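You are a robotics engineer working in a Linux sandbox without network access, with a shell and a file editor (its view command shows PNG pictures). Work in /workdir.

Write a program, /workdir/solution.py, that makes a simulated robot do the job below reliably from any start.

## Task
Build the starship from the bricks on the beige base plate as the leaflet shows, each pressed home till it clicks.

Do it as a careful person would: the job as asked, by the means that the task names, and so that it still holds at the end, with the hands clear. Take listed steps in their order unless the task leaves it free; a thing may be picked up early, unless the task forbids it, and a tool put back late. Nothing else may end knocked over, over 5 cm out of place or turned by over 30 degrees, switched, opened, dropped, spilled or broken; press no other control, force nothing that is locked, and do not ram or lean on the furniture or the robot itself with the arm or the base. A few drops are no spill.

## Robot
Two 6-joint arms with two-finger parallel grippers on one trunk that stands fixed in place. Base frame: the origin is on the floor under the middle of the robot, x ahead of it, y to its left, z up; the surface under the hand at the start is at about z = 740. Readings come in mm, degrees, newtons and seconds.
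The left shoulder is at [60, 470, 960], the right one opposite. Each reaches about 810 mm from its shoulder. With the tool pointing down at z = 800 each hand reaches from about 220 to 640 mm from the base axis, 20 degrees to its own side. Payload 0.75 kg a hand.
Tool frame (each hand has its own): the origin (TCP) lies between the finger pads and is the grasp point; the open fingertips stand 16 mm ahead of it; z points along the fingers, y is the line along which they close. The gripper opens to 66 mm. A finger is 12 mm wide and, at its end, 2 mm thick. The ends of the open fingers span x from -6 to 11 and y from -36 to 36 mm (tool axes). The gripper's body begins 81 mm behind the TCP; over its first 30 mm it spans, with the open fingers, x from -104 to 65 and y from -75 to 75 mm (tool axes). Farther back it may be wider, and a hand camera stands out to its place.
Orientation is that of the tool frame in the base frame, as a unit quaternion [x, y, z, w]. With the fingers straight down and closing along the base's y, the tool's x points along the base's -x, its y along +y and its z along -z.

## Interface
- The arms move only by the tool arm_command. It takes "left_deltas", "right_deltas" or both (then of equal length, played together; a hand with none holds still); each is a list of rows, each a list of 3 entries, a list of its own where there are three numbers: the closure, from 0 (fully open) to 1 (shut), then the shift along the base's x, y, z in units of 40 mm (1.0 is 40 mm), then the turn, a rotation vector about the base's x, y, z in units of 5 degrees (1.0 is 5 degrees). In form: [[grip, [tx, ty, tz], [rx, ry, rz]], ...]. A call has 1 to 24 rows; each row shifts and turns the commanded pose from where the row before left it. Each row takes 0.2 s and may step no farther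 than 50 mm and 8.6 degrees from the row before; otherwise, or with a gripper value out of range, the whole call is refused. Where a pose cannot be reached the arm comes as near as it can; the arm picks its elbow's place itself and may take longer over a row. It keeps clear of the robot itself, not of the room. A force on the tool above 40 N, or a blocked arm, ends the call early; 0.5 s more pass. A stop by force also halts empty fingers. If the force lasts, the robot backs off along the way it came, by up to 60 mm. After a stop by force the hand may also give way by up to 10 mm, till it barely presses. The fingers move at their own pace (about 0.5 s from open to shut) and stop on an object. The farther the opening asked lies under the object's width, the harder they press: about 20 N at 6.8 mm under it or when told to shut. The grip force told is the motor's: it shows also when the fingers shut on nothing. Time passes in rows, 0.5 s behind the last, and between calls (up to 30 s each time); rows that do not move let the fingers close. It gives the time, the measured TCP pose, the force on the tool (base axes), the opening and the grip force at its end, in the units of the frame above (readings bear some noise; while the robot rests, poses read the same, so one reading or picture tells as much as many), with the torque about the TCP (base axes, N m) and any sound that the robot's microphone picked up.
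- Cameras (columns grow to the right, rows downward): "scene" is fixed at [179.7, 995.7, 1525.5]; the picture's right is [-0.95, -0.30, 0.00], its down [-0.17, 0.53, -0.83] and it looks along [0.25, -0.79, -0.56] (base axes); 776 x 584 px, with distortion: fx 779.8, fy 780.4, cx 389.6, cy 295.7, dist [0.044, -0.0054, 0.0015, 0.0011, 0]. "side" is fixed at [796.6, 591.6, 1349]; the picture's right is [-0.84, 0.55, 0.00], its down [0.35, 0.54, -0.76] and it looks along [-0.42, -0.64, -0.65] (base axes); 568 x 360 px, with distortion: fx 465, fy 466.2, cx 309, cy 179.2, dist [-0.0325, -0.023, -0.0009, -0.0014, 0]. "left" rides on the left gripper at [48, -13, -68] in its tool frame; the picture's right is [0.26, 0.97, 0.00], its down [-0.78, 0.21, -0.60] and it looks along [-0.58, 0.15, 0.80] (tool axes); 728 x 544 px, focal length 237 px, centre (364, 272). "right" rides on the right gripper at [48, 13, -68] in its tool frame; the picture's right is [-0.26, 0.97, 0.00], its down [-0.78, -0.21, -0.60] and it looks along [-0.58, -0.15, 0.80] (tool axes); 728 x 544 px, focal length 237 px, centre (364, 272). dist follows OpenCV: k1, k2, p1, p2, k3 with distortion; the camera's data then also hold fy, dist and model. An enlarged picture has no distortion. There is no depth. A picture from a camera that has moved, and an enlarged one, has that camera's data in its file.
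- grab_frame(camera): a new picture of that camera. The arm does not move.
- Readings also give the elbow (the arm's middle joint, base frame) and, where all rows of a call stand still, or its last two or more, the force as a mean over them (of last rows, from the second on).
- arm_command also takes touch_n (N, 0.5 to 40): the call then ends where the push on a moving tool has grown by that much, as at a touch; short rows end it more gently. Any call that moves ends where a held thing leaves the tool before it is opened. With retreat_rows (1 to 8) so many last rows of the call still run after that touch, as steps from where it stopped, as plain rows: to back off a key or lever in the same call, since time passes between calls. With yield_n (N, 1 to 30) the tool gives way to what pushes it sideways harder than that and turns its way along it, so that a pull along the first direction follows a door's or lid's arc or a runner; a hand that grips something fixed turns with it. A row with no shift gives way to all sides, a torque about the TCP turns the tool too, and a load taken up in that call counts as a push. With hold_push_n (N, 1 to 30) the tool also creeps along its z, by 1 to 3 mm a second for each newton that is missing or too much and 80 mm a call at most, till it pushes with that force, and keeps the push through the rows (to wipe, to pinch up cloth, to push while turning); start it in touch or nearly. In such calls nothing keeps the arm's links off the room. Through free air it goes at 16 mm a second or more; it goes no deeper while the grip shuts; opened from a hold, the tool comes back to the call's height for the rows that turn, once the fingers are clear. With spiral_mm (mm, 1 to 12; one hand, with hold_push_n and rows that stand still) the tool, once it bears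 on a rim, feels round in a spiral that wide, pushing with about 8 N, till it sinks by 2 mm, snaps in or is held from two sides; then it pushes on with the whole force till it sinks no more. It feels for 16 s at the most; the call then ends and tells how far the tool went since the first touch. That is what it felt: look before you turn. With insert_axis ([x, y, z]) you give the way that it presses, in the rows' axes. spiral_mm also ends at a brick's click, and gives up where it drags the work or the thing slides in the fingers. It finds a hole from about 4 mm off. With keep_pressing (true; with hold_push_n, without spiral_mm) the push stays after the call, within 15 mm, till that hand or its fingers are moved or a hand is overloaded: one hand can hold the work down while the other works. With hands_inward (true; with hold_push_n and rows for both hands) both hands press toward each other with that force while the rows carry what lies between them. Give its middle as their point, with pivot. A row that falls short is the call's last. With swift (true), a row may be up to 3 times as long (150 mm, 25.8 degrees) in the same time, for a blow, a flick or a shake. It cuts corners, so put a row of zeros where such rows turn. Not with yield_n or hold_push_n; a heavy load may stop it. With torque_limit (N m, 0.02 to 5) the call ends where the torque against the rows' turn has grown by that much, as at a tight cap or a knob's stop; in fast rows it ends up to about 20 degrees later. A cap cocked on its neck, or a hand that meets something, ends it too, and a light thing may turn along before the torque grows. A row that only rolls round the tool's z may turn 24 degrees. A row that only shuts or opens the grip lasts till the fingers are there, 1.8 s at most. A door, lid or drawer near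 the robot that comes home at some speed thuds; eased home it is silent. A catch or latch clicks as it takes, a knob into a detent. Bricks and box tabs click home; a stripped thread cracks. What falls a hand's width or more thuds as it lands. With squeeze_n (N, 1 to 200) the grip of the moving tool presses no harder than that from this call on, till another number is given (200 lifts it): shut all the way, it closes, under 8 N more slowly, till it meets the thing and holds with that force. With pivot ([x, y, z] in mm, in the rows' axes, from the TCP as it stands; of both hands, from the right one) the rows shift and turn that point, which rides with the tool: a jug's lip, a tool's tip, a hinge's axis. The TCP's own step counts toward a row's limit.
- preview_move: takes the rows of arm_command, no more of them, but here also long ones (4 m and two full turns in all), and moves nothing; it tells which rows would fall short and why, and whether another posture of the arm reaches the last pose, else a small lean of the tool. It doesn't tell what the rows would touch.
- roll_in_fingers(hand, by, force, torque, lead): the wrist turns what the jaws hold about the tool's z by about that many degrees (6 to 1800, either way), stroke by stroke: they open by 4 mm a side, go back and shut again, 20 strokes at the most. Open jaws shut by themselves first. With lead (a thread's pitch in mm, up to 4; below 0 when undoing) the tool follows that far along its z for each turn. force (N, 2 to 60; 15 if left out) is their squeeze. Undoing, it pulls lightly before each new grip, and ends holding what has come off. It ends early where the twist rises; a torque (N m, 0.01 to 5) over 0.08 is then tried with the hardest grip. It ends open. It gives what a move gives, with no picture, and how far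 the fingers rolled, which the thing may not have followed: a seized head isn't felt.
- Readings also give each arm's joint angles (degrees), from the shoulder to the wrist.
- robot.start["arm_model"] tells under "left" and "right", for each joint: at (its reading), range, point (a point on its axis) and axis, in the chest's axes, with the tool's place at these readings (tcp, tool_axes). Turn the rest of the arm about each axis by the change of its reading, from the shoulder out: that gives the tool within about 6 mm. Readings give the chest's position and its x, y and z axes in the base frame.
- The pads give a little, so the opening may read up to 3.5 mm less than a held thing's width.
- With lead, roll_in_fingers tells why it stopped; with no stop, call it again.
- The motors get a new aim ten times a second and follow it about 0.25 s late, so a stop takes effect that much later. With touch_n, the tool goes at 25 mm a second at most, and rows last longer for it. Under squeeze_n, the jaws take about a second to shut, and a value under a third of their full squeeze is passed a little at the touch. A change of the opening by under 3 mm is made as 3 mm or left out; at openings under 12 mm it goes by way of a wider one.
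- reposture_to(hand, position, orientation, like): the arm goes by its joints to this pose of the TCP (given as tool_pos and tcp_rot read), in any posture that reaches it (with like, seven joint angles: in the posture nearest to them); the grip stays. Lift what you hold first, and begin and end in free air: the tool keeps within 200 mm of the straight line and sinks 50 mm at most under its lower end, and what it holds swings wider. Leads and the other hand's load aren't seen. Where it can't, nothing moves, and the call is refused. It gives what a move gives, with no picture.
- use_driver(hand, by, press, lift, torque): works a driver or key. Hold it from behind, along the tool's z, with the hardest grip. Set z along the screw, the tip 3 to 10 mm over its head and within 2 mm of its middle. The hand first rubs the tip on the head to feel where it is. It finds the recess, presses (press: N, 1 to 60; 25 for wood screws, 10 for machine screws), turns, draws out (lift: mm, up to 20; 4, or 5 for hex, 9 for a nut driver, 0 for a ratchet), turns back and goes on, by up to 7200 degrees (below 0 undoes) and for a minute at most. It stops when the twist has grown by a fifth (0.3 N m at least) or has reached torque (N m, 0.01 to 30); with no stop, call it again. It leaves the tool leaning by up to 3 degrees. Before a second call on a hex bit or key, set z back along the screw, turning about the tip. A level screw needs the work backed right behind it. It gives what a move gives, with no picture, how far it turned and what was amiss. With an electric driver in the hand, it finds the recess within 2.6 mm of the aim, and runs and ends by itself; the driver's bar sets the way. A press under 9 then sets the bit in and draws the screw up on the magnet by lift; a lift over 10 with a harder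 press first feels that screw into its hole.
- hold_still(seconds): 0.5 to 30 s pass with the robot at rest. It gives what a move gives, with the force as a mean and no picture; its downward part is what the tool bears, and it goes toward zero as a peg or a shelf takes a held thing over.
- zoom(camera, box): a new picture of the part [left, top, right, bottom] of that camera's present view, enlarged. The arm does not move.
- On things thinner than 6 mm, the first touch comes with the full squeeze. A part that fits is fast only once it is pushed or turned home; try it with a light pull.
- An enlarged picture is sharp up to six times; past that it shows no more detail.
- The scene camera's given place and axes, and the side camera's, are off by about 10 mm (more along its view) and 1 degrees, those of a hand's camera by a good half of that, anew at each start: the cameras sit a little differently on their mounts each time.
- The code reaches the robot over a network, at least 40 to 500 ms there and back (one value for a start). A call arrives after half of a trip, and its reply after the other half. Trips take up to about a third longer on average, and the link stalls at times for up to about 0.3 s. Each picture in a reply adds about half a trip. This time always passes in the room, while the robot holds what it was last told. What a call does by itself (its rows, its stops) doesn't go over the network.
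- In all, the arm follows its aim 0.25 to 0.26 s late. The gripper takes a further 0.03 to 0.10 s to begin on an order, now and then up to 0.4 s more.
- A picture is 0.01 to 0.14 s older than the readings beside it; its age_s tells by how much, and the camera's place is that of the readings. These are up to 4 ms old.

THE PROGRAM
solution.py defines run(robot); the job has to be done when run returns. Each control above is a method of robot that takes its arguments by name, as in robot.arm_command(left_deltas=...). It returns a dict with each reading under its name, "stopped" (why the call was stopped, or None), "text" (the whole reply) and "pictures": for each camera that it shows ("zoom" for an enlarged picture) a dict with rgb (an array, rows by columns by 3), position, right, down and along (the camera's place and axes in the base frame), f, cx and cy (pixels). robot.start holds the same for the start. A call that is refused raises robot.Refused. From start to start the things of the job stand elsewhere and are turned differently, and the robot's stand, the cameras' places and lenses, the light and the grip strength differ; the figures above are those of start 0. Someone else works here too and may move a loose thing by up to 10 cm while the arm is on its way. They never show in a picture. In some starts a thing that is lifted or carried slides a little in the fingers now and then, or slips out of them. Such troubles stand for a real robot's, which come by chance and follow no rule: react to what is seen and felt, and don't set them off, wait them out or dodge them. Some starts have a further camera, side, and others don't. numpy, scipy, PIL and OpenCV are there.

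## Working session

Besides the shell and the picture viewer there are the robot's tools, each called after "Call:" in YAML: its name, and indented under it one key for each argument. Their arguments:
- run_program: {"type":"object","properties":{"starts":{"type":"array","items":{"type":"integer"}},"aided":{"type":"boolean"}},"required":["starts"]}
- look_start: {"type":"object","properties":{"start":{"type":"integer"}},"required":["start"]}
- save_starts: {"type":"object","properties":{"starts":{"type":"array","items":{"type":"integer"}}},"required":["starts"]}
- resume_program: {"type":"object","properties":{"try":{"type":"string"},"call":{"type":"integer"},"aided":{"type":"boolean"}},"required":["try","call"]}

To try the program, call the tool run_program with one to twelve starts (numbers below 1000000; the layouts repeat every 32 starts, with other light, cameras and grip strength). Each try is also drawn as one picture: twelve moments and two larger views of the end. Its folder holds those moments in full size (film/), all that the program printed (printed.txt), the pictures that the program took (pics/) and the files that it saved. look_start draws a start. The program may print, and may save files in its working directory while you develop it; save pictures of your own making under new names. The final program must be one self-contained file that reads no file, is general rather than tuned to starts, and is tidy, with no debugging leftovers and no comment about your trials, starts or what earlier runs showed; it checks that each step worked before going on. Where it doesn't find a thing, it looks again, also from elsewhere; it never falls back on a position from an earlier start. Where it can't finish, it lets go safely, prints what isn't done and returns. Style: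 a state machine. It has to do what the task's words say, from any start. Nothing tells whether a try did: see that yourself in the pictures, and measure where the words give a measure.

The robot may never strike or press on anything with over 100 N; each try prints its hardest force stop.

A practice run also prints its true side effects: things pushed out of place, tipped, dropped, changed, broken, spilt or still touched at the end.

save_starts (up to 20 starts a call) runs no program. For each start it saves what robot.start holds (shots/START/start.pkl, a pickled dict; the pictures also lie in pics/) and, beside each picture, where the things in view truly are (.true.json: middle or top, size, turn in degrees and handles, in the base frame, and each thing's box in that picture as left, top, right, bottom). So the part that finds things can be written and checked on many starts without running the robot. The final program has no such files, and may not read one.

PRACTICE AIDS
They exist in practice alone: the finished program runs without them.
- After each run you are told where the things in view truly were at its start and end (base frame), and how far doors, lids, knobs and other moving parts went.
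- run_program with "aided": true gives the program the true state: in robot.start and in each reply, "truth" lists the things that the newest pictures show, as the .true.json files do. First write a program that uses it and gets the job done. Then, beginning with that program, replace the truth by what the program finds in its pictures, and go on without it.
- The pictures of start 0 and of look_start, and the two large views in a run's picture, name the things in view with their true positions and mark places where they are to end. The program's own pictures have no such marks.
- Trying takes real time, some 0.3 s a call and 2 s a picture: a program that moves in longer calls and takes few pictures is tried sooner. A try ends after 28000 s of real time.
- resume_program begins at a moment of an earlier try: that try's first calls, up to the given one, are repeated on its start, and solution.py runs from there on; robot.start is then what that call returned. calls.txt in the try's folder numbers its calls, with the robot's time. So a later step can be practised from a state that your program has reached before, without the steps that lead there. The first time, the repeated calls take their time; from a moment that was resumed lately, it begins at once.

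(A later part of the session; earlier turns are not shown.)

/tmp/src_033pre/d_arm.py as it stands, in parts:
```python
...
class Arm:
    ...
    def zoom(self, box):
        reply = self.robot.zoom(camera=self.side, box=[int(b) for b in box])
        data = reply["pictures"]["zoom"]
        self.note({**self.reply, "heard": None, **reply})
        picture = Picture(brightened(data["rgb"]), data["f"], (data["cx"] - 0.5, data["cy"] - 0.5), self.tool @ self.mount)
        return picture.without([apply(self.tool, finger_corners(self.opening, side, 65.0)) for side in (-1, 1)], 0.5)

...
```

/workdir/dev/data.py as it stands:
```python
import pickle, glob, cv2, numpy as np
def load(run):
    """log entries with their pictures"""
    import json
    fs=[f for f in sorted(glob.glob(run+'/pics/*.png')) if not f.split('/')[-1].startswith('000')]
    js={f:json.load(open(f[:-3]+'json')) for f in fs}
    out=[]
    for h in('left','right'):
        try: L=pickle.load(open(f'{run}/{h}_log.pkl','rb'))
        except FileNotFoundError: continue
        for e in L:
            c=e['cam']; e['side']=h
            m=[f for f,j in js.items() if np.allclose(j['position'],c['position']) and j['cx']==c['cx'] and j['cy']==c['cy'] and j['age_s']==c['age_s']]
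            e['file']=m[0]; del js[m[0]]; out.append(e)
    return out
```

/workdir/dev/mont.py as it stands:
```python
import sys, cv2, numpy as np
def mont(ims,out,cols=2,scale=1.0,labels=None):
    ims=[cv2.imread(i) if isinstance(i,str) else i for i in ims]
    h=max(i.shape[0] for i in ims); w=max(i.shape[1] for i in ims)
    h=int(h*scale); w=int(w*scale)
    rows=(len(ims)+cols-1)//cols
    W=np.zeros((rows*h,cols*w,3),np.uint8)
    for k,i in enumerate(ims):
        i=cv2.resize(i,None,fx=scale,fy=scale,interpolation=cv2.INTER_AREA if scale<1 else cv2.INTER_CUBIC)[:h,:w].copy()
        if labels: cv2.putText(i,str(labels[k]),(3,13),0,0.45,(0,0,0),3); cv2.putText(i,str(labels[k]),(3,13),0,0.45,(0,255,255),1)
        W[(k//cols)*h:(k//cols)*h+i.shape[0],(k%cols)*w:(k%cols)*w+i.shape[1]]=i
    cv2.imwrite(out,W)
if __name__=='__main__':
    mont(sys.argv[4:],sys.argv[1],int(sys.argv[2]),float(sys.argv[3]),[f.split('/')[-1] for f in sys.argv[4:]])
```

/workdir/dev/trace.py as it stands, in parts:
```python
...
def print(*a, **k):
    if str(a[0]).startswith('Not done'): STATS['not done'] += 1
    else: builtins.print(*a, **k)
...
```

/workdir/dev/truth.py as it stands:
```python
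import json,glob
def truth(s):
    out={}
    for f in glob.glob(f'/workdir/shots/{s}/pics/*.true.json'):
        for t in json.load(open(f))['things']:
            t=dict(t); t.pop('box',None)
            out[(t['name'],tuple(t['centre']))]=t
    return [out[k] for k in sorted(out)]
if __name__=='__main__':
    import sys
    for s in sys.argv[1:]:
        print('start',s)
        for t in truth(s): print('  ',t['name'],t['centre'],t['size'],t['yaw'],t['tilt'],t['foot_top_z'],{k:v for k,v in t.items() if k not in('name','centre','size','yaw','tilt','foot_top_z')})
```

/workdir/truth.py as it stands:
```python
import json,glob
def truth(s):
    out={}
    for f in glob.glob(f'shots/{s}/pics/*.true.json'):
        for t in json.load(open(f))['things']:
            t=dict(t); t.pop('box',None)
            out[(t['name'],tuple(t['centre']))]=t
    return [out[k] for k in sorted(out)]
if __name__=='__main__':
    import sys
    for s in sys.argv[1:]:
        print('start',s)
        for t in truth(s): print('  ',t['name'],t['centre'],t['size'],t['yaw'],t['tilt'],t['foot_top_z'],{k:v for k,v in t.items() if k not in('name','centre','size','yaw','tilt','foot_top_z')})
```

```bash
cd /workdir; python3 dev/summ.py 032_start41 032_start33 032_start47 | cut -c1-170
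```

```text
== 032_start41 grip ['29.1']
 102 t 212 LAY_OUT  cost 0.1 missing []
 104 t 220 dk 2x4           2 r c0.1  t0   T0 LT0v 15 21 |1.71| TAMP 24*~ |0.49|
 147 t 272 dk 2x4           2 r c0.8  t0   T0 LT0hhv 15 21 |1.46| TAMP 24*~ |0.51|
 198 t 333 LOST 
 206 t 354 white 2x3S       3 r c1.8  t4   T5 LT5hhv 15 |2.80| TAMP* 24 |2.25|
 251 t 408 white 2x4        4 r c0.2  t0   T0 LT0hv 15 21 |0.70| TAMP 24*~ |-0.18|
 295 t 457 white 2x4        4 r c8.2  t20  T21 LT21hhv 15 21 DRAG |0.69| TAMP 24*~ |-0.40|
 346 t 519 red 2x2S         5 r c0.5  t0   T0 LT0hhv 15 21 L PRY* 8{pop}T0hhhhv 15 21 |-0.28| TAMP* 24 |-0.36|
 426 t 608 red 2x2S         5 l c9.5  t10   SET_DOWN
 448 t 642 red 2x2S         5 r c1.1  t0   T0 LT0hhhv* 15 |-0.20|
 490 t 694 grey 2x6         6 l c12.9 t30   SET_DOWN
 509 t 730 grey 2x6         6 r c0.6  t0   T0 LT0hv 15 21 |0.71| TAMP 24~* 33 |-0.50|
 562 t 791 grey 2x6         6 r c14.2 t30   SET_DOWN
 581 t 821 grey 2x6         6 r c0.7  t0   T0 LT0hhv 15 21 |0.97| TAMP 24~ 33~ |0.56| TAMP 33~! 46 |-0.23| TAMP* 33 |-0.16|
 660 t 916 white 2x3        7 r c0.7  t0   T0 LT0hhhv 15 21 |2.36| TAMP 24*~ |1.12|
 713 t 982 black 2x2        7 l c10.1 t0    SET_DOWN
 736 t1017 black 2x2        7 r c3.7  t0   T0 LT0v 15 21 |2.08| TAMP 24~ 33~ |2.05| TAMP 33~! 46 |2.09| TAMP
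 793 t1086 black 2x2        7 r c3.3  t0    PRY 8T0 LT0hv 15* 21 |1.72|
 834 t1132 white 2x2S       8 r c1.1  t0   T0 LT0hhhv* 15 |1.07|
 870 t1178 black round      9 r c10.1 t10  T9 LT9hhhv 15 21 |2.27| TAMP 24*~ |1.03|
 922 t1241 black round      9 l c9.5  t10   SET_DOWN
 940 t1274 black round      9 r c2.2  t4   T3 LT3hv 15 21 |1.60| TAMP* 24 |1.05|
 989 t1331 red 2x4         10 r c0.2  t0   T0 LT0hv 15 21 |1.11| TAMP 24~* 33 |-0.01|
1036 t1389 blue 2x2S       11 l c15.6 t34   SET_DOWN
1056 t1426 blue 2x2S       11 r c0.3  t0   T0 LT0hhhhh LT0hhhv 15* 21 |1.77|
1118 t1498 red 2x2S        12 r c22.3 t40  tw14  SET_DOWN
1139 t1528 red 2x2S        12 r c0.1  t0   T0 LT0hv 15 21 |0.12| TAMP* 24 |0.14|
1187 t1587 red 2x2S        12 r c30.6 t-35  SET_DOWN
1202 t1610 LOST 
1217 t1652 red 2x2S        12 l c14.9 t30   SET_DOWN
1237 t1688 red 2x2S        12 r c0.5  t0   T0 LT0v 15* 21 |0.33|
1269 t1729 white 2x3S      13 l c20.2 t29  tw14  SET_DOWN
1288 t1763 white 2x3S      13 r c0.3  t0   T0 LT0hv 15 21 DRAG |1.14| TAMP 24~ 33*~ |0.66|
1335 t1820 FINISH 
== 032_start33 grip ['33.1']
 101 t 234 SEARCH 
 134 t 301 LAY_OUT  cost 3.4 missing []
 136 t 312 dk 2x4           2 l c4.2  t4   T5 LT5hv 15 21 |1.12| TAMP 24*~ |0.10|
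 181 t 373 dk 2x4           2 l c7.6  t14  T16 LT16hv 15 21 |1.33| TAMP 24*~ |0.69|
 227 t 436 white 2x3S       3 l c15.0 t0    SET_DOWN
 245 t 471 white 2x3S       3 l c10.4 t20   SET_DOWN
 262 t 501 white 2x3S       3 l c9.3  t20  T19 LT19hhv 15 21 |2.15| TAMP*! 24 |1.49|
 313 t 571 white 2x4        4 r c1.6  t0   T0 LT0hv 15 21 DRAG |1.10| TAMP* 24 |0.35|
 360 t 632 white 2x4        4 r c7.8  t0    SET_DOWN
 381 t 673 white 2x4        4 l c3.7  t10  T8 LT9hv 15 21 |1.15| TAMP 24*~ |-0.14|
 430 t 736 red 2x2S         5 l c1.7  t5   T4 LT4hhv* 15 |-0.83|
 462 t 780 red 2x2S         5 l c11.1 t0    SET_DOWN
 479 t 816 red 2x2S         5 l c11.2 t0    SET_DOWN
 497 t 845 red 2x2S         5 l c12.7 t25   SET_DOWN
 520 t 886 red 2x2S         5 r c5.7  t10  T11 LT11hhv* 15 |1.24|
 556 t 938 grey 2x6         6 l c1.9  t4   T5 LT6hv 15 21 |1.23| TAMP 24*~ |-0.06|
 604 t1003 grey 2x6         6 r c4.4  t9   T10 LT10hv 15 |1.02| TAMP* 24 |-0.03|
 647 t1064 black 2x2        7 l c3.1  t4   T4 LT4hhv* 15 |-0.29|
 686 t1120 white 2x3        7 r c12.0 t0    SET_DOWN
 709 t1163 white 2x3        7 l c7.2  t20  T19 LT19hv 15 21 |2.43| TAMP 24*~ |1.00|
 757 t1228 white 2x2S       8 l c21.2 t14   SET_DOWN
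 774 t1258 white 2x2S       8 l c8.8  t19  T20 LT20hv 15 L PRY 8T19hhhv 15* 21 |2.23|
 833 t1339 black round      9 l c2.4  t0   T0 LT0hhhv 15 21 |0.37| TAMP 24*~ |-0.23|
 887 t1415 black round      9 r c7.4  t15   SET_DOWN
 908 t1449 black round      9 r c4.0  t4   T5 LT4hhv 15* |0.73|
 947 t1506 red 2x4         10 l c3.6  t10  T9 LT9hv 15 21 |0.95| TAMP 24~ 33*~ |-0.01|
 992 t1571 blue 2x2S       11 l c19.2 t25  tw29 T26 LT25hv* 15 |1.53|
1025 t1621 red 2x2S        12 l c1.5  t0   T0 LT0hv 15 21* |0.54| TAMP 24~ 33*~ |1.43|
1073 t1689 red 2x2S        12 l c7.5  t15  T15 LT15{pop}hv* 15* 21 DRAG |-0.06|
1110 t1741 white 2x3S      13 l c35.7 t40  tw45  SET_DOWN
1127 t1768 white 2x3S      13 l c2.7  t10  T9 LT9{pop}h*hv 15 21 |2.38| TAMP 24*~ |1.69|
1179 t1837 FINISH 
== 032_start47 grip ['27.6']
 110 t 252 LAY_OUT  cost 1.9 missing []
 114 t 264 dk 2x4           2 r c2.8  t5   T4 LT4hhv 15 21 DRAG |0.91| TAMP 24*~ |0.11|
 168 t 341 LOST 
 176 t 361 dk 2x4           2 r c2.8  t10  T9 LT9hhv 15 21 |0.75| TAMP 24*~ |-0.99|
 224 t 428 white 2x3S       3 r c5.8  t10  T9 LT9hhv 15 |3.71| TAMP* 24 |3.10|
 267 t 490 white 2x4        4 r c6.4  t14  T-5 LT-5hhv~v~v 15 21 |1.33| TAMP 24~* 33 |0.11|
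 323 t 564 white 2x4        4 r c38.3 t0    SET_DOWN
 341 t 598 white 2x4        4 l c42.6 t45   SET_DOWN
 360 t 635 white 2x4        4 r c26.9 t24   SET_DOWN
 378 t 672 white 2x4        4 r c3.9  t9   T10 LT10hv 15 21 DRAG |0.90| TAMP* 24 |-0.26|
 423 t 735 red 2x2S         5 r c3.2  t0   T0 LT0hhv* 15 |-1.01|
 460 t 790 red 2x2S         5 l c12.2 t0    SET_DOWN
 478 t 827 red 2x2S         5 r c6.5  t15  T14 LT14hhv 15* 21 |-0.90|
 514 t 880 grey 2x6         6 r c3.1  t19  T5 LT4hv 15 21 |0.78| TAMP 24~* 33 |-0.00|
 562 t 948 grey 2x6         6 l c10.1 t0    SET_DOWN
 580 t 983 grey 2x6         6 r c3.4  t10  T8 LT9hv 15 |0.65| TAMP 24*~ |0.03|
 622 t1045 white 2x3        7 r c5.0  t5   T6 LT6hv 15* 21 |1.59|
 657 t1096 black 2x2        7 l c10.3 t0    SET_DOWN
 677 t1133 black 2x2        7 r c3.9  t0   T0 LT0hv 15* 21 |1.09|
 710 t1179 white 2x2S       8 r c7.3  t14  T15 LT15hhv 15 |1.73| TAMP 24*~ |3.26|
 754 t1247 black round      9 r c2.1  t5   T3 LT3hhv 15* 21 |-0.02|
 791 t1303 black round      9 l c11.7 t0    SET_DOWN
 809 t1340 black round      9 r c5.9  t15  T15 LT15hhv 15 |-0.17| TAMP* 24 |-0.55|
 855 t1413 red 2x4         10 l c9.2  t0    SET_DOWN
 874 t1449 red 2x4         10 r c2.8  t10  T10 LT10hv 15 21 |0.84| TAMP 24*~ |-0.02|
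 921 t1520 blue 2x2S       11 l c28.8 t34  tw29  SET_DOWN
 940 t1556 blue 2x2S       11 r c4.8  t15  T14 LT14hv~v~v* 15 DRAG |0.70|
 979 t1617 red 2x2S        12 l c7.5  t0    SET_DOWN
 998 t1656 red 2x2S        12 r c0.6  t0   T0 LT0hv* 15 |0.13|
1030 t1706 red 2x2S        12 l c26.2 t30  tw29 (nohold) MISSED
1049 t1737 red 2x2S        12 l c120.2! t-34 tw14  SET_DOWN
1072 t1777 red 2x2S        12 r c47.3 t19   SET_DOWN
1089 t1812 red 2x2S        12 r c29.5 t19   SET_DOWN
1105 t1840 red 2x2S        12 r c4.4  t9   T11 LT11hv* 15 |-0.84|
1137 t1889 white 2x3S      13 l c9.5  t10   SET_DOWN
1159 t1928 white 2x3S      13 r c1.3  t5   T4 LT4hhv 15 21 |2.16| TAMP 24*~ |1.62|
1207 t1994 FINISH 
```

View /workdir/runs/032_start41/film.png

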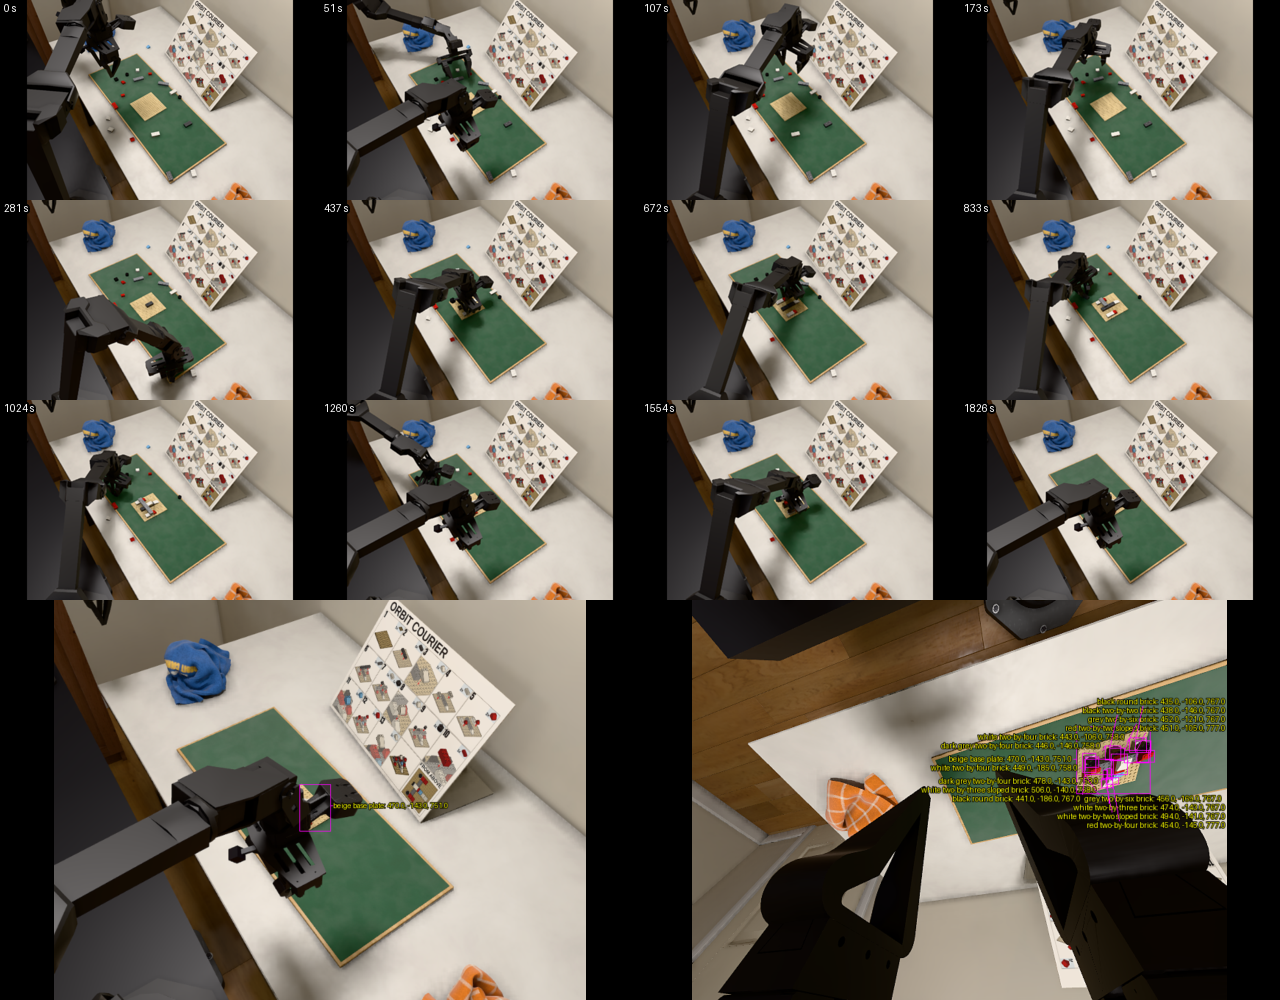

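```bash
cd /workdir; ls runs/032_start41 runs/032_start41/film; cat runs/032_start41/printed.txt | tail -20; ls start0 start0/pics; ls /workdir
```

```text
runs/032_start41:
calls.txt
film
film.png
log.txt
moves.pkl
pics
pics.pkl
printed.txt
scene.pkl
snaps.pkl
solution.py

runs/032_start41/film:
00_0s.png
01_51s.png
02_107s.png
03_173s.png
04_281s.png
05_437s.png
06_672s.png
07_833s.png
08_1024s.png
09_1260s.png
10_1554s.png
11_1826s.png
built 19 t=1826 real=4010 grasp=30 missed=0 set_down=10 dropped=0 lost=2 search=0 regrip=0 land=22 hook=63 level=21 press=21 tamp=19 stop=2
start0:
pics

start0/pics:
000_left.json
000_left.png
000_right.json
000_right.png
000_scene.json
000_scene.png
000_side.json
000_side.png
__pycache__
build.sh
dev
leaflet.png
pics
runs
shots
solution.py
src
start0
truth.py
```

```bash
cd /workdir/dev; cat see.py | head -50; for r in 41 33 47 54 58 50 43; do ls ../runs/032_start$r/pics | tail -1; done
```

```text
"""see.py RUN_START n1 n2 ... : pictures of a run with the fits drawn in"""
from env import *
def parts_of(m): return [(PLATE,np.eye(4))]+[(LEAFLET[k].shape,LEAFLET[k].cell) for k in m['before']['built']]
def overlay(m,plain=False):
    p=picture_of(m); im=np.clip(p.rgb[...,::-1],0,255).astype(np.uint8).copy()
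    if plain: return im
    if 'plate' in m: draw(p,parts_of(m),m['plate'],im,(255,255,0))
    if 'fit' in m: draw(p.unmasked(),[(SHAPES[m['before']['brick'][1]],np.eye(4))],m['fit'],im)
    if m.get('found'): draw(p,[(SHAPES[m['found'][1]],np.eye(4))],m['found'][2],im)
    if 'spot' in m: cv2.circle(im,tuple(np.int32(p.project(m['spot']))),4,(0,255,255),1)
    return im
def metas(name): return {m['n']:m for m in run_pics('/workdir/runs/'+name)}
if __name__=='__main__':
    ims=[];L=[]; plain='-p' in sys.argv; cols=3; scale=0.66
    for a in sys.argv[1:]:
        if a.startswith('-c'): cols=int(a[2:]); scale=min(1,2/cols)
        elif a=='-p': pass
        elif '_' in a: M=metas(a); run=a
        else: m=M[int(a)]; ims.append(overlay(m,plain)); L.append('%s %s %s'%(run.split('start')[1],a,m['tag']))
    mont(ims,'/tmp/v.png',cols,scale,L)
996_zoom.png
999_zoom.png
998_zoom.png
998_zoom.png
999_zoom.png
999_zoom.png
997_zoom.png
```

```bash
cd /workdir/dev; cat > last.py <<'E'
"""last.py RUN : the last picture of each start"""
from env import *
import glob
ims=[];L=[]
for d in sorted(glob.glob('/workdir/runs/%s_start*'%sys.argv[1])):
    if len(sys.argv)>2 and d.split('start')[1] not in sys.argv[2:]: continue
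    f=max(glob.glob(d+'/pics/*zoom.png'),key=lambda f:int(os.path.basename(f).split('_')[0]))
    im=cv2.imread(f); im=np.uint8(np.clip(255*(im/255.)**0.7,0,255)); ims.append(im); L.append(d.split('_')[-1])
mont(ims,'/tmp/v.png',3 if len(ims)<10 else 4,0.66 if len(ims)<10 else 0.55,L)
E
python3 last.py 032 41 33 47 54 58 50 43
```

```text
(no output)
```

View /tmp/v.png

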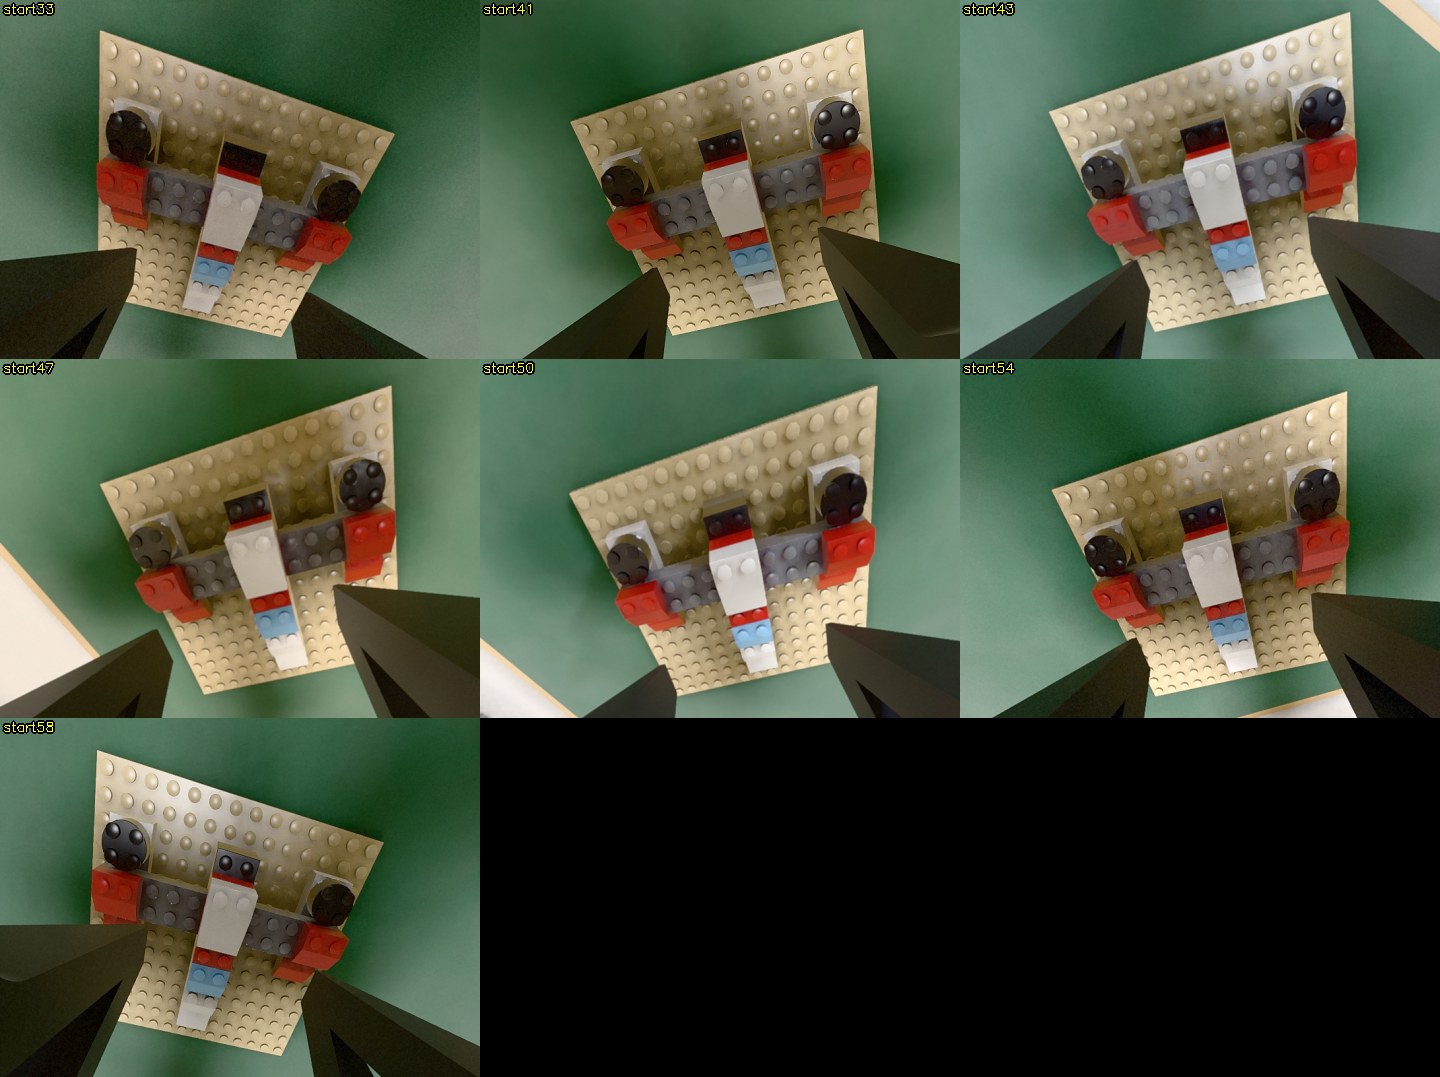

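View /workdir/leaflet.png

```text
read_image /workdir/leaflet.png failed: ret.returncode=1, ret.stderr=b'convert: the picture is 4200x2970 pixels; each side may be at most 4096\n'
```

```bash
cd /workdir; ls -la leaflet.png truth.py; python3 -c "
import cv2
im=cv2.imread('leaflet.png'); cv2.imwrite('/tmp/v.png',cv2.resize(im,None,fx=0.4,fy=0.4,interpolation=cv2.INTER_AREA))"
```

```text
-rw-r--r-- 1 agent agent 14988376 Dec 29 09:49 leaflet.png
-rw-r--r-- 1 agent agent      563 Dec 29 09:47 truth.py
```

View /tmp/v.png

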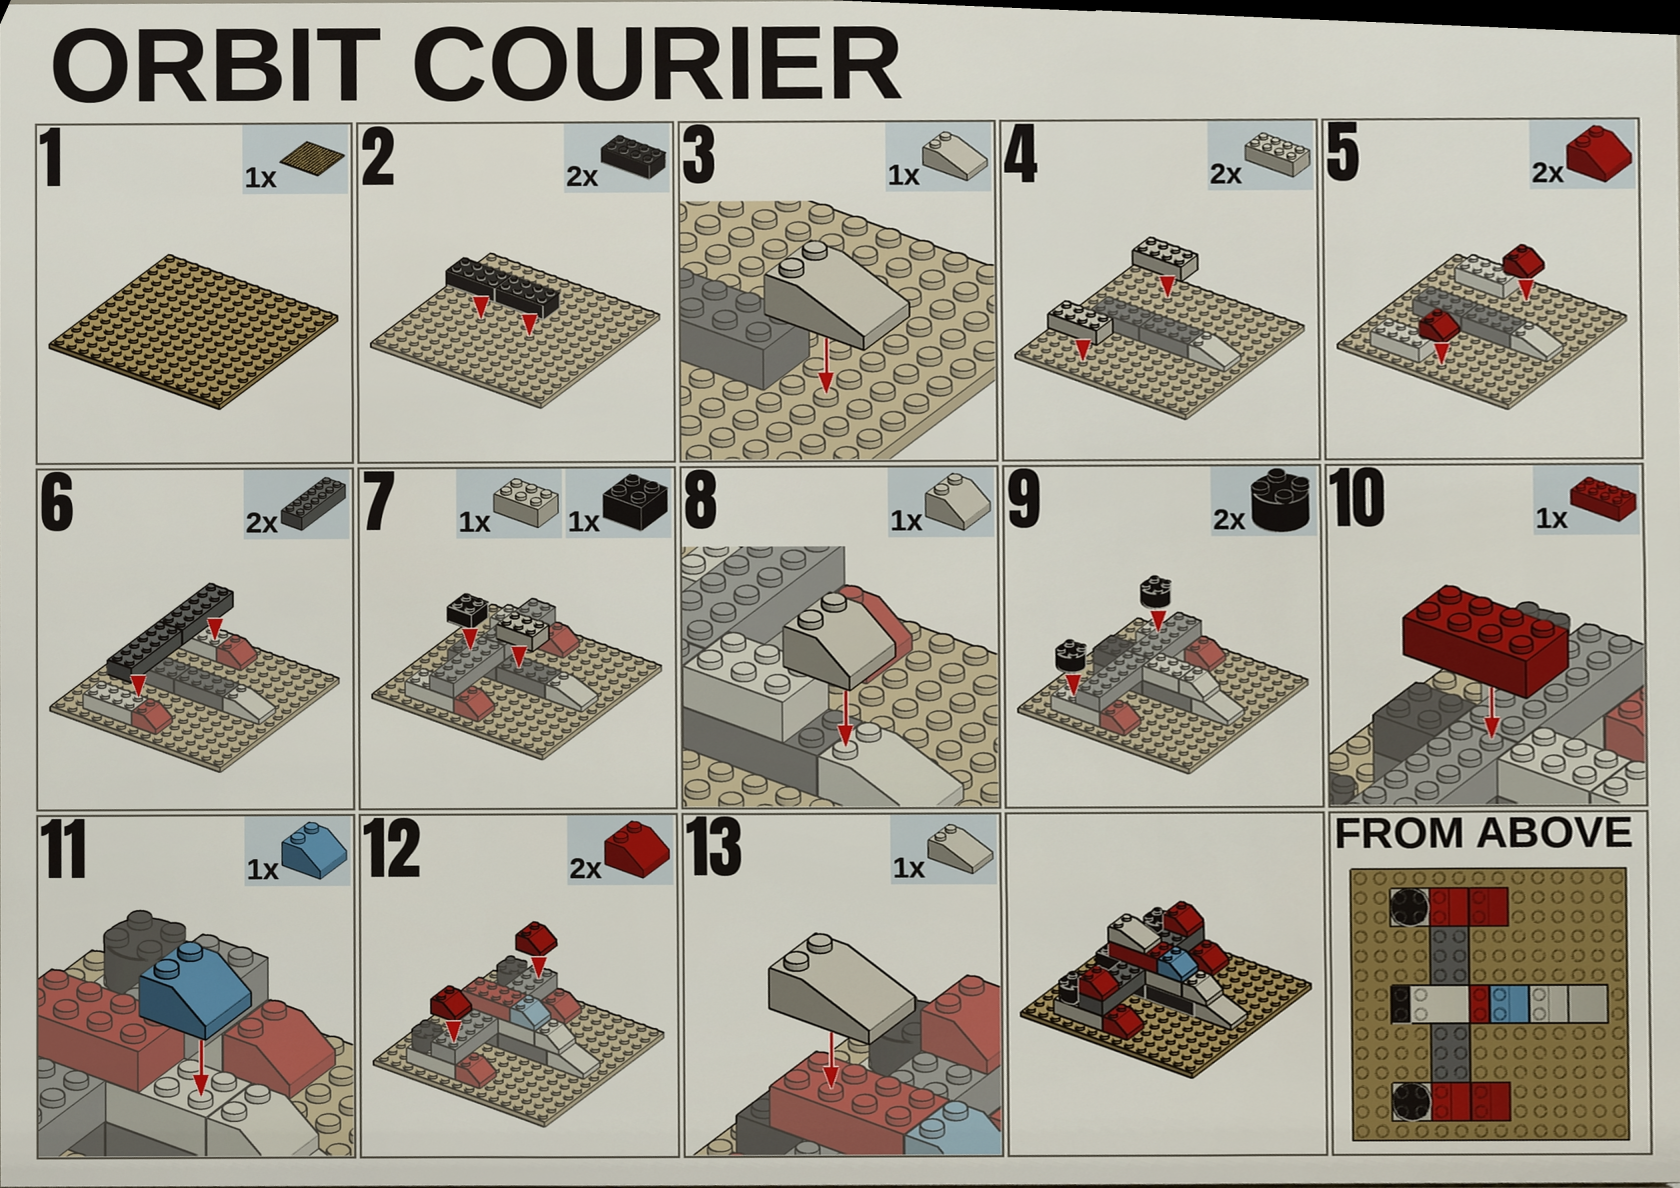

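```bash
cd /workdir; awk -F'[][]' '$2>=736 && $2<=833' runs/032_start41/log.txt | cut -c1-180 | grep -v "corners\|settle"; python3 dev/summ.py 032_start54 | cut -c1-200 | grep -n "TAMP.*TAMP.*TAMP" -A2
```

```text
[736]    id 736 [380. -19. 754.] black 2x2 0.88 [-0.8  0.8 -0.4] down [-0. -0. -1.] 1.3s
[736] GRASP t=1017 black 2x2 for 7 at [379. -18. 754.]: right cost 3.7 tilt 0 heading 30 twist 0 opening 24 corr [ 0.2  0.  -0.4]
[745]    hold True 0.93 [-1.5 -0.  -2.6 -0.3 -0.6  0. ] y -0.05 w 15.0 28.9
[745]    setting_down 14.6 [381. -32. 766.] tilt 0 heading 29
[745] APPROACH t=1027 cost 9.3
[748]    approach out [1.15 2.29] h 26.24 rot [ 9.1 -6.9  0.1]  b 0.93 pl 0.84 0.91 [ 0.3 -0.1  0.5 -0.1] Fz 1.0
[748] LAND t=1031 
[752]    land     out [0.33 0.01] h 0.63 rot [-8.8 -6.7 -0.4]  b 0.93 pl 0.82 0.88 [-1.3  1.3 -0.3  0.2] Fz 4.9
[755]    level    out [0.40 0.12] h 1.22 rot [ 0.2 -0.4 -0. ] mid h 1.24 mis 0.26 b 0.93 pl 0.85 0.91 [-2.8  1.3 -0.2 -0.2] Fz 3.9
[756]    push 15 F [-2.1, -0.9, 12.0]
[758]    press    out [0.44 0.11] h 1.25 rot [ 0.2 -0.4  0.1] mid h 1.27 mis 0.27 b 0.93 pl 0.85 0.91 [ 0.  -0.  -0.2 -0. ] Fz 12.0
[759]    push 21 F [-0.7, 0.3, 18.2]
[761]    press    out [0.44 0.10] h 1.24 rot [ 0.2 -0.4  0.1] mid h 1.26 mis 0.28 b 0.93 pl 0.85 0.91 [-0.   0.  -0.2  0. ] Fz 18.2
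[762]    push 2 F [-2.1, -1.8, 0.9]
[762] RELEASE t=1044 
[765]    verify   out [1.46 -0.21] h 2.04 rot [ 0.1 -0.5 -0.2] mid h 2.08 mis 1.08 b 0.93 pl 0.83 0.86 [-0.5 -0.6  0.8  0.1] Fz -3.3
[765] TAMP t=1047 
[765]    tamping 1/2 at [-0.   0.   6.5] tilt -10 turn [ 0.2 10.   0.3]
[770]    push 24 F [2.2, 3.0, 18.7]
[771]    wiggle F [0.2, 1.1, 21.2]
[772]    push 33 F [-0.5, 0.9, 33.9]
[773]    wiggle F [2.2, 3.7, 32.8]
[774]    push 0 F [1.8, 1.5, 3.7]
[777]    verify   out [1.56 -0.05] h 2.03 rot [ 0.8 -1.1 -1.9] mid h 2.05 mis 1.33 b 0.93 pl 0.81 0.84 [ 0.1  0.  -0.2  0.1] Fz -1.6
[777] TAMP t=1064 
[777]    tamping 2/2 at [-0.   0.   6.5] tilt -10 turn [-0.   9.4  0.4]
[782]    push 33 F [5.8, 5.8, 29.9]
[783]    wiggle F [0.1, 1.4, 34.5]
[784]      STOPPED stopped in row 3 (right hand): the force on the tool passed its limit at 47 N (the readings are from after the
[784]    push 46 F [-4.4, -3.1, 2.5]
[785]    push 0 F [-2.9, -2.8, 2.4]
[790]    verify   out [1.51 -0.01] h 2.10 rot [ 1. -1. -2.] mid h 2.09 mis 1.29 b 0.93 pl 0.80 0.82 [-0.6  0.5  0.1  0. ] Fz -1.9
[790] TAMP t=1081 
[791]    id 791 [ 439. -149.  766.] black 2x2 0.75 [-1.5 -0.5  1.2] down [-0. -0. -1.] 1.6s
[791] CHOOSE t=1081 built 10, loose 9 drift [ 4.7 -2.4 -2.7]
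[791] INSPECT t=1081 black 2x2 for 7 at [ 437. -149.  768.]: right cost 3.3 tilt 0 heading 0 twist 0 opening 24
[793]    id 793 [ 437. -149.  768.] black 2x2 0.78 [ 0.3 -0.1 -0.9] down [-0. -0. -1.] 1.6s
[793] GRASP t=1086 black 2x2 for 7 at [ 437. -149.  768.]: right cost 3.3 tilt 0 heading 0 twist 0 opening 24 corr [ 0.4 -0.1 -0.9]
[805]    PRY
[806]    push 8 F [1.3, 0.7, 3.2]
[808]    push 0 F [0.2, -0.6, -0.8]
[808]    pried F [0.2, -0.6, -0.8] w 14.7
[810]    plate_rose False
[811]    hold True 0.91 [ 0.6 -0.   1.  -0.3 -0.7  0.8] y -0.02 w 14.7 28.9
[811] APPROACH t=1105 cost 3.7
[814]    approach out [2.82 -2.33] h 26.39 rot [ 9.1 -6.9 -0.3]  b 0.91 pl 0.85 0.91 [0.8 3.8 0.5 0.3] Fz 2.3
[814] LAND t=1108 
[818]    land     out [2.82 1.50] h 0.67 rot [ 9.2 -6.8  0.1]  b 0.91 pl 0.84 0.91 [-1.3 -1.  -0.2 -0.1] Fz 5.1
[819]       slide meant [-3.7 -2.4] got [-4.3 -2.9  0.1] joints [   9   11   -8  -23 -134    7]
[821]    hook     out [-0.33 -0.16] h 0.63 rot [ 9.8 -8.   0.5]  b 0.91 pl 0.83 0.90 [-1.2 -1.2  0.2 -0.2] Fz 5.2
[824]    level    out [-0.24 -0.05] h 0.59 rot [ 0.3 -0.4 -0.1] mid h 0.65 mis 0.10 b 0.91 pl 0.84 0.90 [-1.6 -1.2 -0.5 -0.2] Fz 3.5
[825]    push 15 F [-0.7, -1.0, 11.3]
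[827]    press    out [-0.22 -0.04] h 0.56 rot [ 0.2 -0.4 -0.1] mid h 0.61 mis 0.08 b 0.91 pl 0.84 0.92 [-0.1  0.  -0.2  0. ] Fz 11.3
[828]      HEARD click
[828]    push 21 F [-0.1, -0.4, 16.2]
[829]    push 2 F [-1.9, -1.6, -0.3]
[829] RELEASE t=1125 
[832]    verify   out [0.19 -0.62] h 1.30 rot [ 2.4 -2.4  0.7] mid h 1.72 mis 0.60 b 0.91 pl 0.81 0.84 [0.1 0.6 0.4 0.1] Fz -3.8
[832] ACCEPT t=1128 {'click': 1, 'pop': 0}
[832] CHOOSE t=1128 built 11, loose 8 drift [ 8.1 -3.2 -2.7]
[832] INSPECT t=1128 white 2x2 slope for 8 at [ 299. -108.  745.]: right cost 1.1 tilt 0 heading -38 twist 0 opening 24
26: 915 t1416 red 2x2S        12 r c2.3  t4   T3 LT3hv 15 21 |0.38| TAMP 24~ 33~ |0.00| TAMP 33~! 46 |0.30| TAMP
27: 977 t1508 red 2x2S        12 r c1.4  t5    PRY 8{pop}T4 LT4hv 15* 21 |0.35| TAMP 24~ 33~ |0.29| TAMP 33~! 46 |0.25| TAMP 24~ |0.12| TAMP 24~ |0.22| TAMP 24~ |0.03| TAMP 24~ |-0.03| TAMP 24!~ |0.40| T
28-1110 t1711 red 2x2S        12 l c16.5 t14   SET_DOWN
29-1130 t1748 red 2x2S        12 r c8.7  t20  T18 LT18hhhv 15* 21 |0.07| TAMP 24~ 33~ |-0.17|
```

```bash
cd /workdir/dev; cat > /tmp/tr.py <<'E'
import sys; sys.path.insert(0,'/workdir/dev')
from env import *
import glob,pickle
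rows=[]
for d in sorted(glob.glob('/workdir/runs/032_start*')):
    M=pickle.load(open(d+'/moves.pkl','rb'))
    for m in M:
        if not m['ok'] or m['kw'].get('learn',True) is False: continue
        dirs=np.sign(np.diff([m['start'],*m['path']],axis=0).round(2))[-1]
        lead=m['slack'][:,0]+m['slack'][:,1]*dirs
        e=m['aim']-m['end']-lead
        rows.append((np.abs(e).max(),d[-7:],m['n'],m['tag'],e.round(1),m['end'].round(),len(m['path'])))
a=np.array([r[0] for r in rows]); print(len(a),np.percentile(a,[50,90,99,99.7]))
for r in sorted(rows,key=lambda r:-r[0])[:40]: print('%.1f'%r[0],*r[1:])
E
python3 /tmp/tr.py
```

```text
4107 [0.38 0.75 1.25 1.77]
30.0 start21 18 calibrate_arms [ -0.1  13.1 -30.    0.1  15.2   1.5] [ 56.  62.  27.   6.  83. -44.] 23
28.1 start21 59 calibrate_arms [ -0.1  12.  -28.1   0.   13.8  -0.2] [ 60.  64.  25.   1.  84. -39.] 24
2.5 start44 262 approach [ 0.4  1.2 -2.5 -1.   2.2  1. ] [40. 52. 59.  4. 63. 34.] 6
2.4 start44 561 grasp [-0.2 -0.6  1.5  0.3 -2.4 -0.4] [ 57.  54.  59.   3.  56. -22.] 3
2.2 start21 61 calibrate_arms [ 0.  -2.2  1.8 -0.1 -1.3  0. ] [62. 47. 58. -4. 39.  1.] 12
2.2 start44 287 land [ 0.2  0.6 -2.2 -0.5  1.9  0.4] [39. 54. 57.  4. 63. 36.] 5
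2.0 start44 259 land [ 0.5  0.4 -2.  -1.   1.7  0.6] [39. 53. 58.  4. 63. 34.] 7
2.0 start44 309 land [ 0.1  0.2 -2.  -0.1  1.3  0.3] [38. 60. 45.  8. 75. 33.] 5
1.9 start44 559 grasp [-0.2 -0.8  1.3  0.3 -1.9 -0.3] [ 57.  52.  58.   3.  57. -22.] 1
1.9 start21 118 identify [-0.1 -1.2  1.9  0.  -1.  -0.3] [ 43.  -6. 126.  -4.  47.   0.] 9
1.9 start21 75 survey [ 0.1 -1.4  1.9 -0.2 -1.2 -0.2] [53.  7. 90. -4. 83. 28.] 11
1.8 start44 557 inspect [-0.4 -1.2  1.3  0.6 -1.8 -0.5] [ 58.  52.  58.   2.  57. -21.] 18
1.8 start21 71 survey [-0.2 -1.3  1.8 -0.1 -1.3 -0.2] [ 35.  31.  60. -10.  72.  22.] 12
1.8 start44 265 land [ 0.2  0.4 -1.8 -0.7  1.6  1. ] [40. 52. 59.  4. 62. 35.] 5
1.7 start54 730 grasp [-0.   0.2 -1.7  0.1  0.9  0.1] [ 54.  61.  44.  10.  58. -31.] 1
1.7 _start0 268 approach [-0.1  0.8 -1.7 -0.   0.8 -0. ] [40. 55. 50.  7. 74.  8.] 12
1.7 start44 535 inspect [ 0.7 -0.   1.7 -0.3 -1.5  0.6] [ 17. -19. 123.  -2.  76.  15.] 15
1.7 start21 173 survey [ 0.  -1.5  1.7  0.  -1.  -0.5] [52.  8. 89. -5. 83.  1.] 11
1.6 start54 728 inspect [-0.1  0.8 -1.6 -0.   1.1  0.2] [ 54.  59.  45.  10.  58. -31.] 14
1.6 start21 171 survey [-0.  -1.6  1.2  0.  -0.9 -0.2] [38. 33. 52. -5. 95.  2.] 9
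1.6 start21 132 identify [-0.1 -1.   1.6 -0.1 -0.7 -0.1] [ 19. -17. 122.  -5.  74.  19.] 14
1.6 start43 449 inspect [-0.2  0.8 -1.6 -0.   0.9 -0.2] [ 51.  53.  54.   8.  63. -41.] 17
1.6 start21 65 survey [-0.2 -0.7  1.6 -0.  -0.9 -0.4] [  5. -21. 119.  -5.  81.   3.] 21
1.5 start44 565 grasp [-0.   0.   0.6  0.5 -1.5 -0.6] [ 57.  54.  59.   2.  54. -22.] 1
1.5 start44 563 grasp [-0.2 -0.1  0.9  0.1 -1.5 -0.2] [ 57.  55.  59.   3.  54. -23.] 3
1.5 start44 290 land [ 0.3  0.2 -1.5 -0.4  0.8  0.4] [39. 55. 57.  4. 63. 35.] 3
1.5 start21 169 survey [-0.2 -1.4  1.5 -0.  -1.2 -0.2] [30. 31. 61. -4. 70.  1.] 12
1.5 start43 1111 inspect [-0.   1.1 -1.5 -0.2  0.8  0.4] [ 41.  51.  59.   8.  65. -56.] 16
1.5 start44 268 land [ 0.2  0.3 -1.5 -0.5  1.4  0.7] [40. 54. 59.  3. 61. 35.] 3
1.5 start21 20 calibrate_arms [ 0.1 -1.5  0.9 -0.  -0.5 -0.3] [58. 46. 60.  1. 39. -2.] 12
1.5 start21 144 identify [-0.3 -0.8  1.5  0.1 -0.5 -0.6] [ 19. -17. 123.  -5.  74.  19.] 16
1.4 start50 784 grasp [-0.1  0.4 -1.4  0.1  0.4 -0.2] [ 49.  58.  48.   4.  68. -36.] 1
1.4 start21 69 survey [-0.2 -1.   1.4 -0.1 -1.2 -0.4] [ 3. 27. 62. -5. 81.  3.] 9
1.4 start43 1033 set_down [ 0.1 -0.7  1.4  0.2 -1.  -0.2] [ 47.  55.  54.   4.  71. 104.] 15
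1.4 _start0 1218 inspect [-0.1 -0.1  0.1  1.   0.2 -1.4] [ 70.  37.  98. -62.  31. 100.] 22
1.4 start21 63 calibrate_arms [ 0.  -1.1  1.2 -0.2 -1.4 -0.2] [62. 56. 51. -3. 32.  1.] 7
1.3 start21 327 inspect [-0.2 -1.3  1.3  0.1 -0.6 -0.7] [ 46.  23. 115.  -5.  41. -54.] 16
1.3 start43 1038 inspect [-0.2  1.3  0.1 -0.   0.1 -0.2] [ 16. -20. 125.  -0.  75.  15.] 18
1.3 start33 993 grasp [ 0.  -0.5  1.3  0.1 -0.9 -0.3] [ 20.  59.  49.  20.  54. -50.] 1
1.3 start50 167 approach [-0.1 -0.1 -1.3 -0.2  0.7  0.1] [ 44.  55.  55.   0.  52. -31.] 28
```

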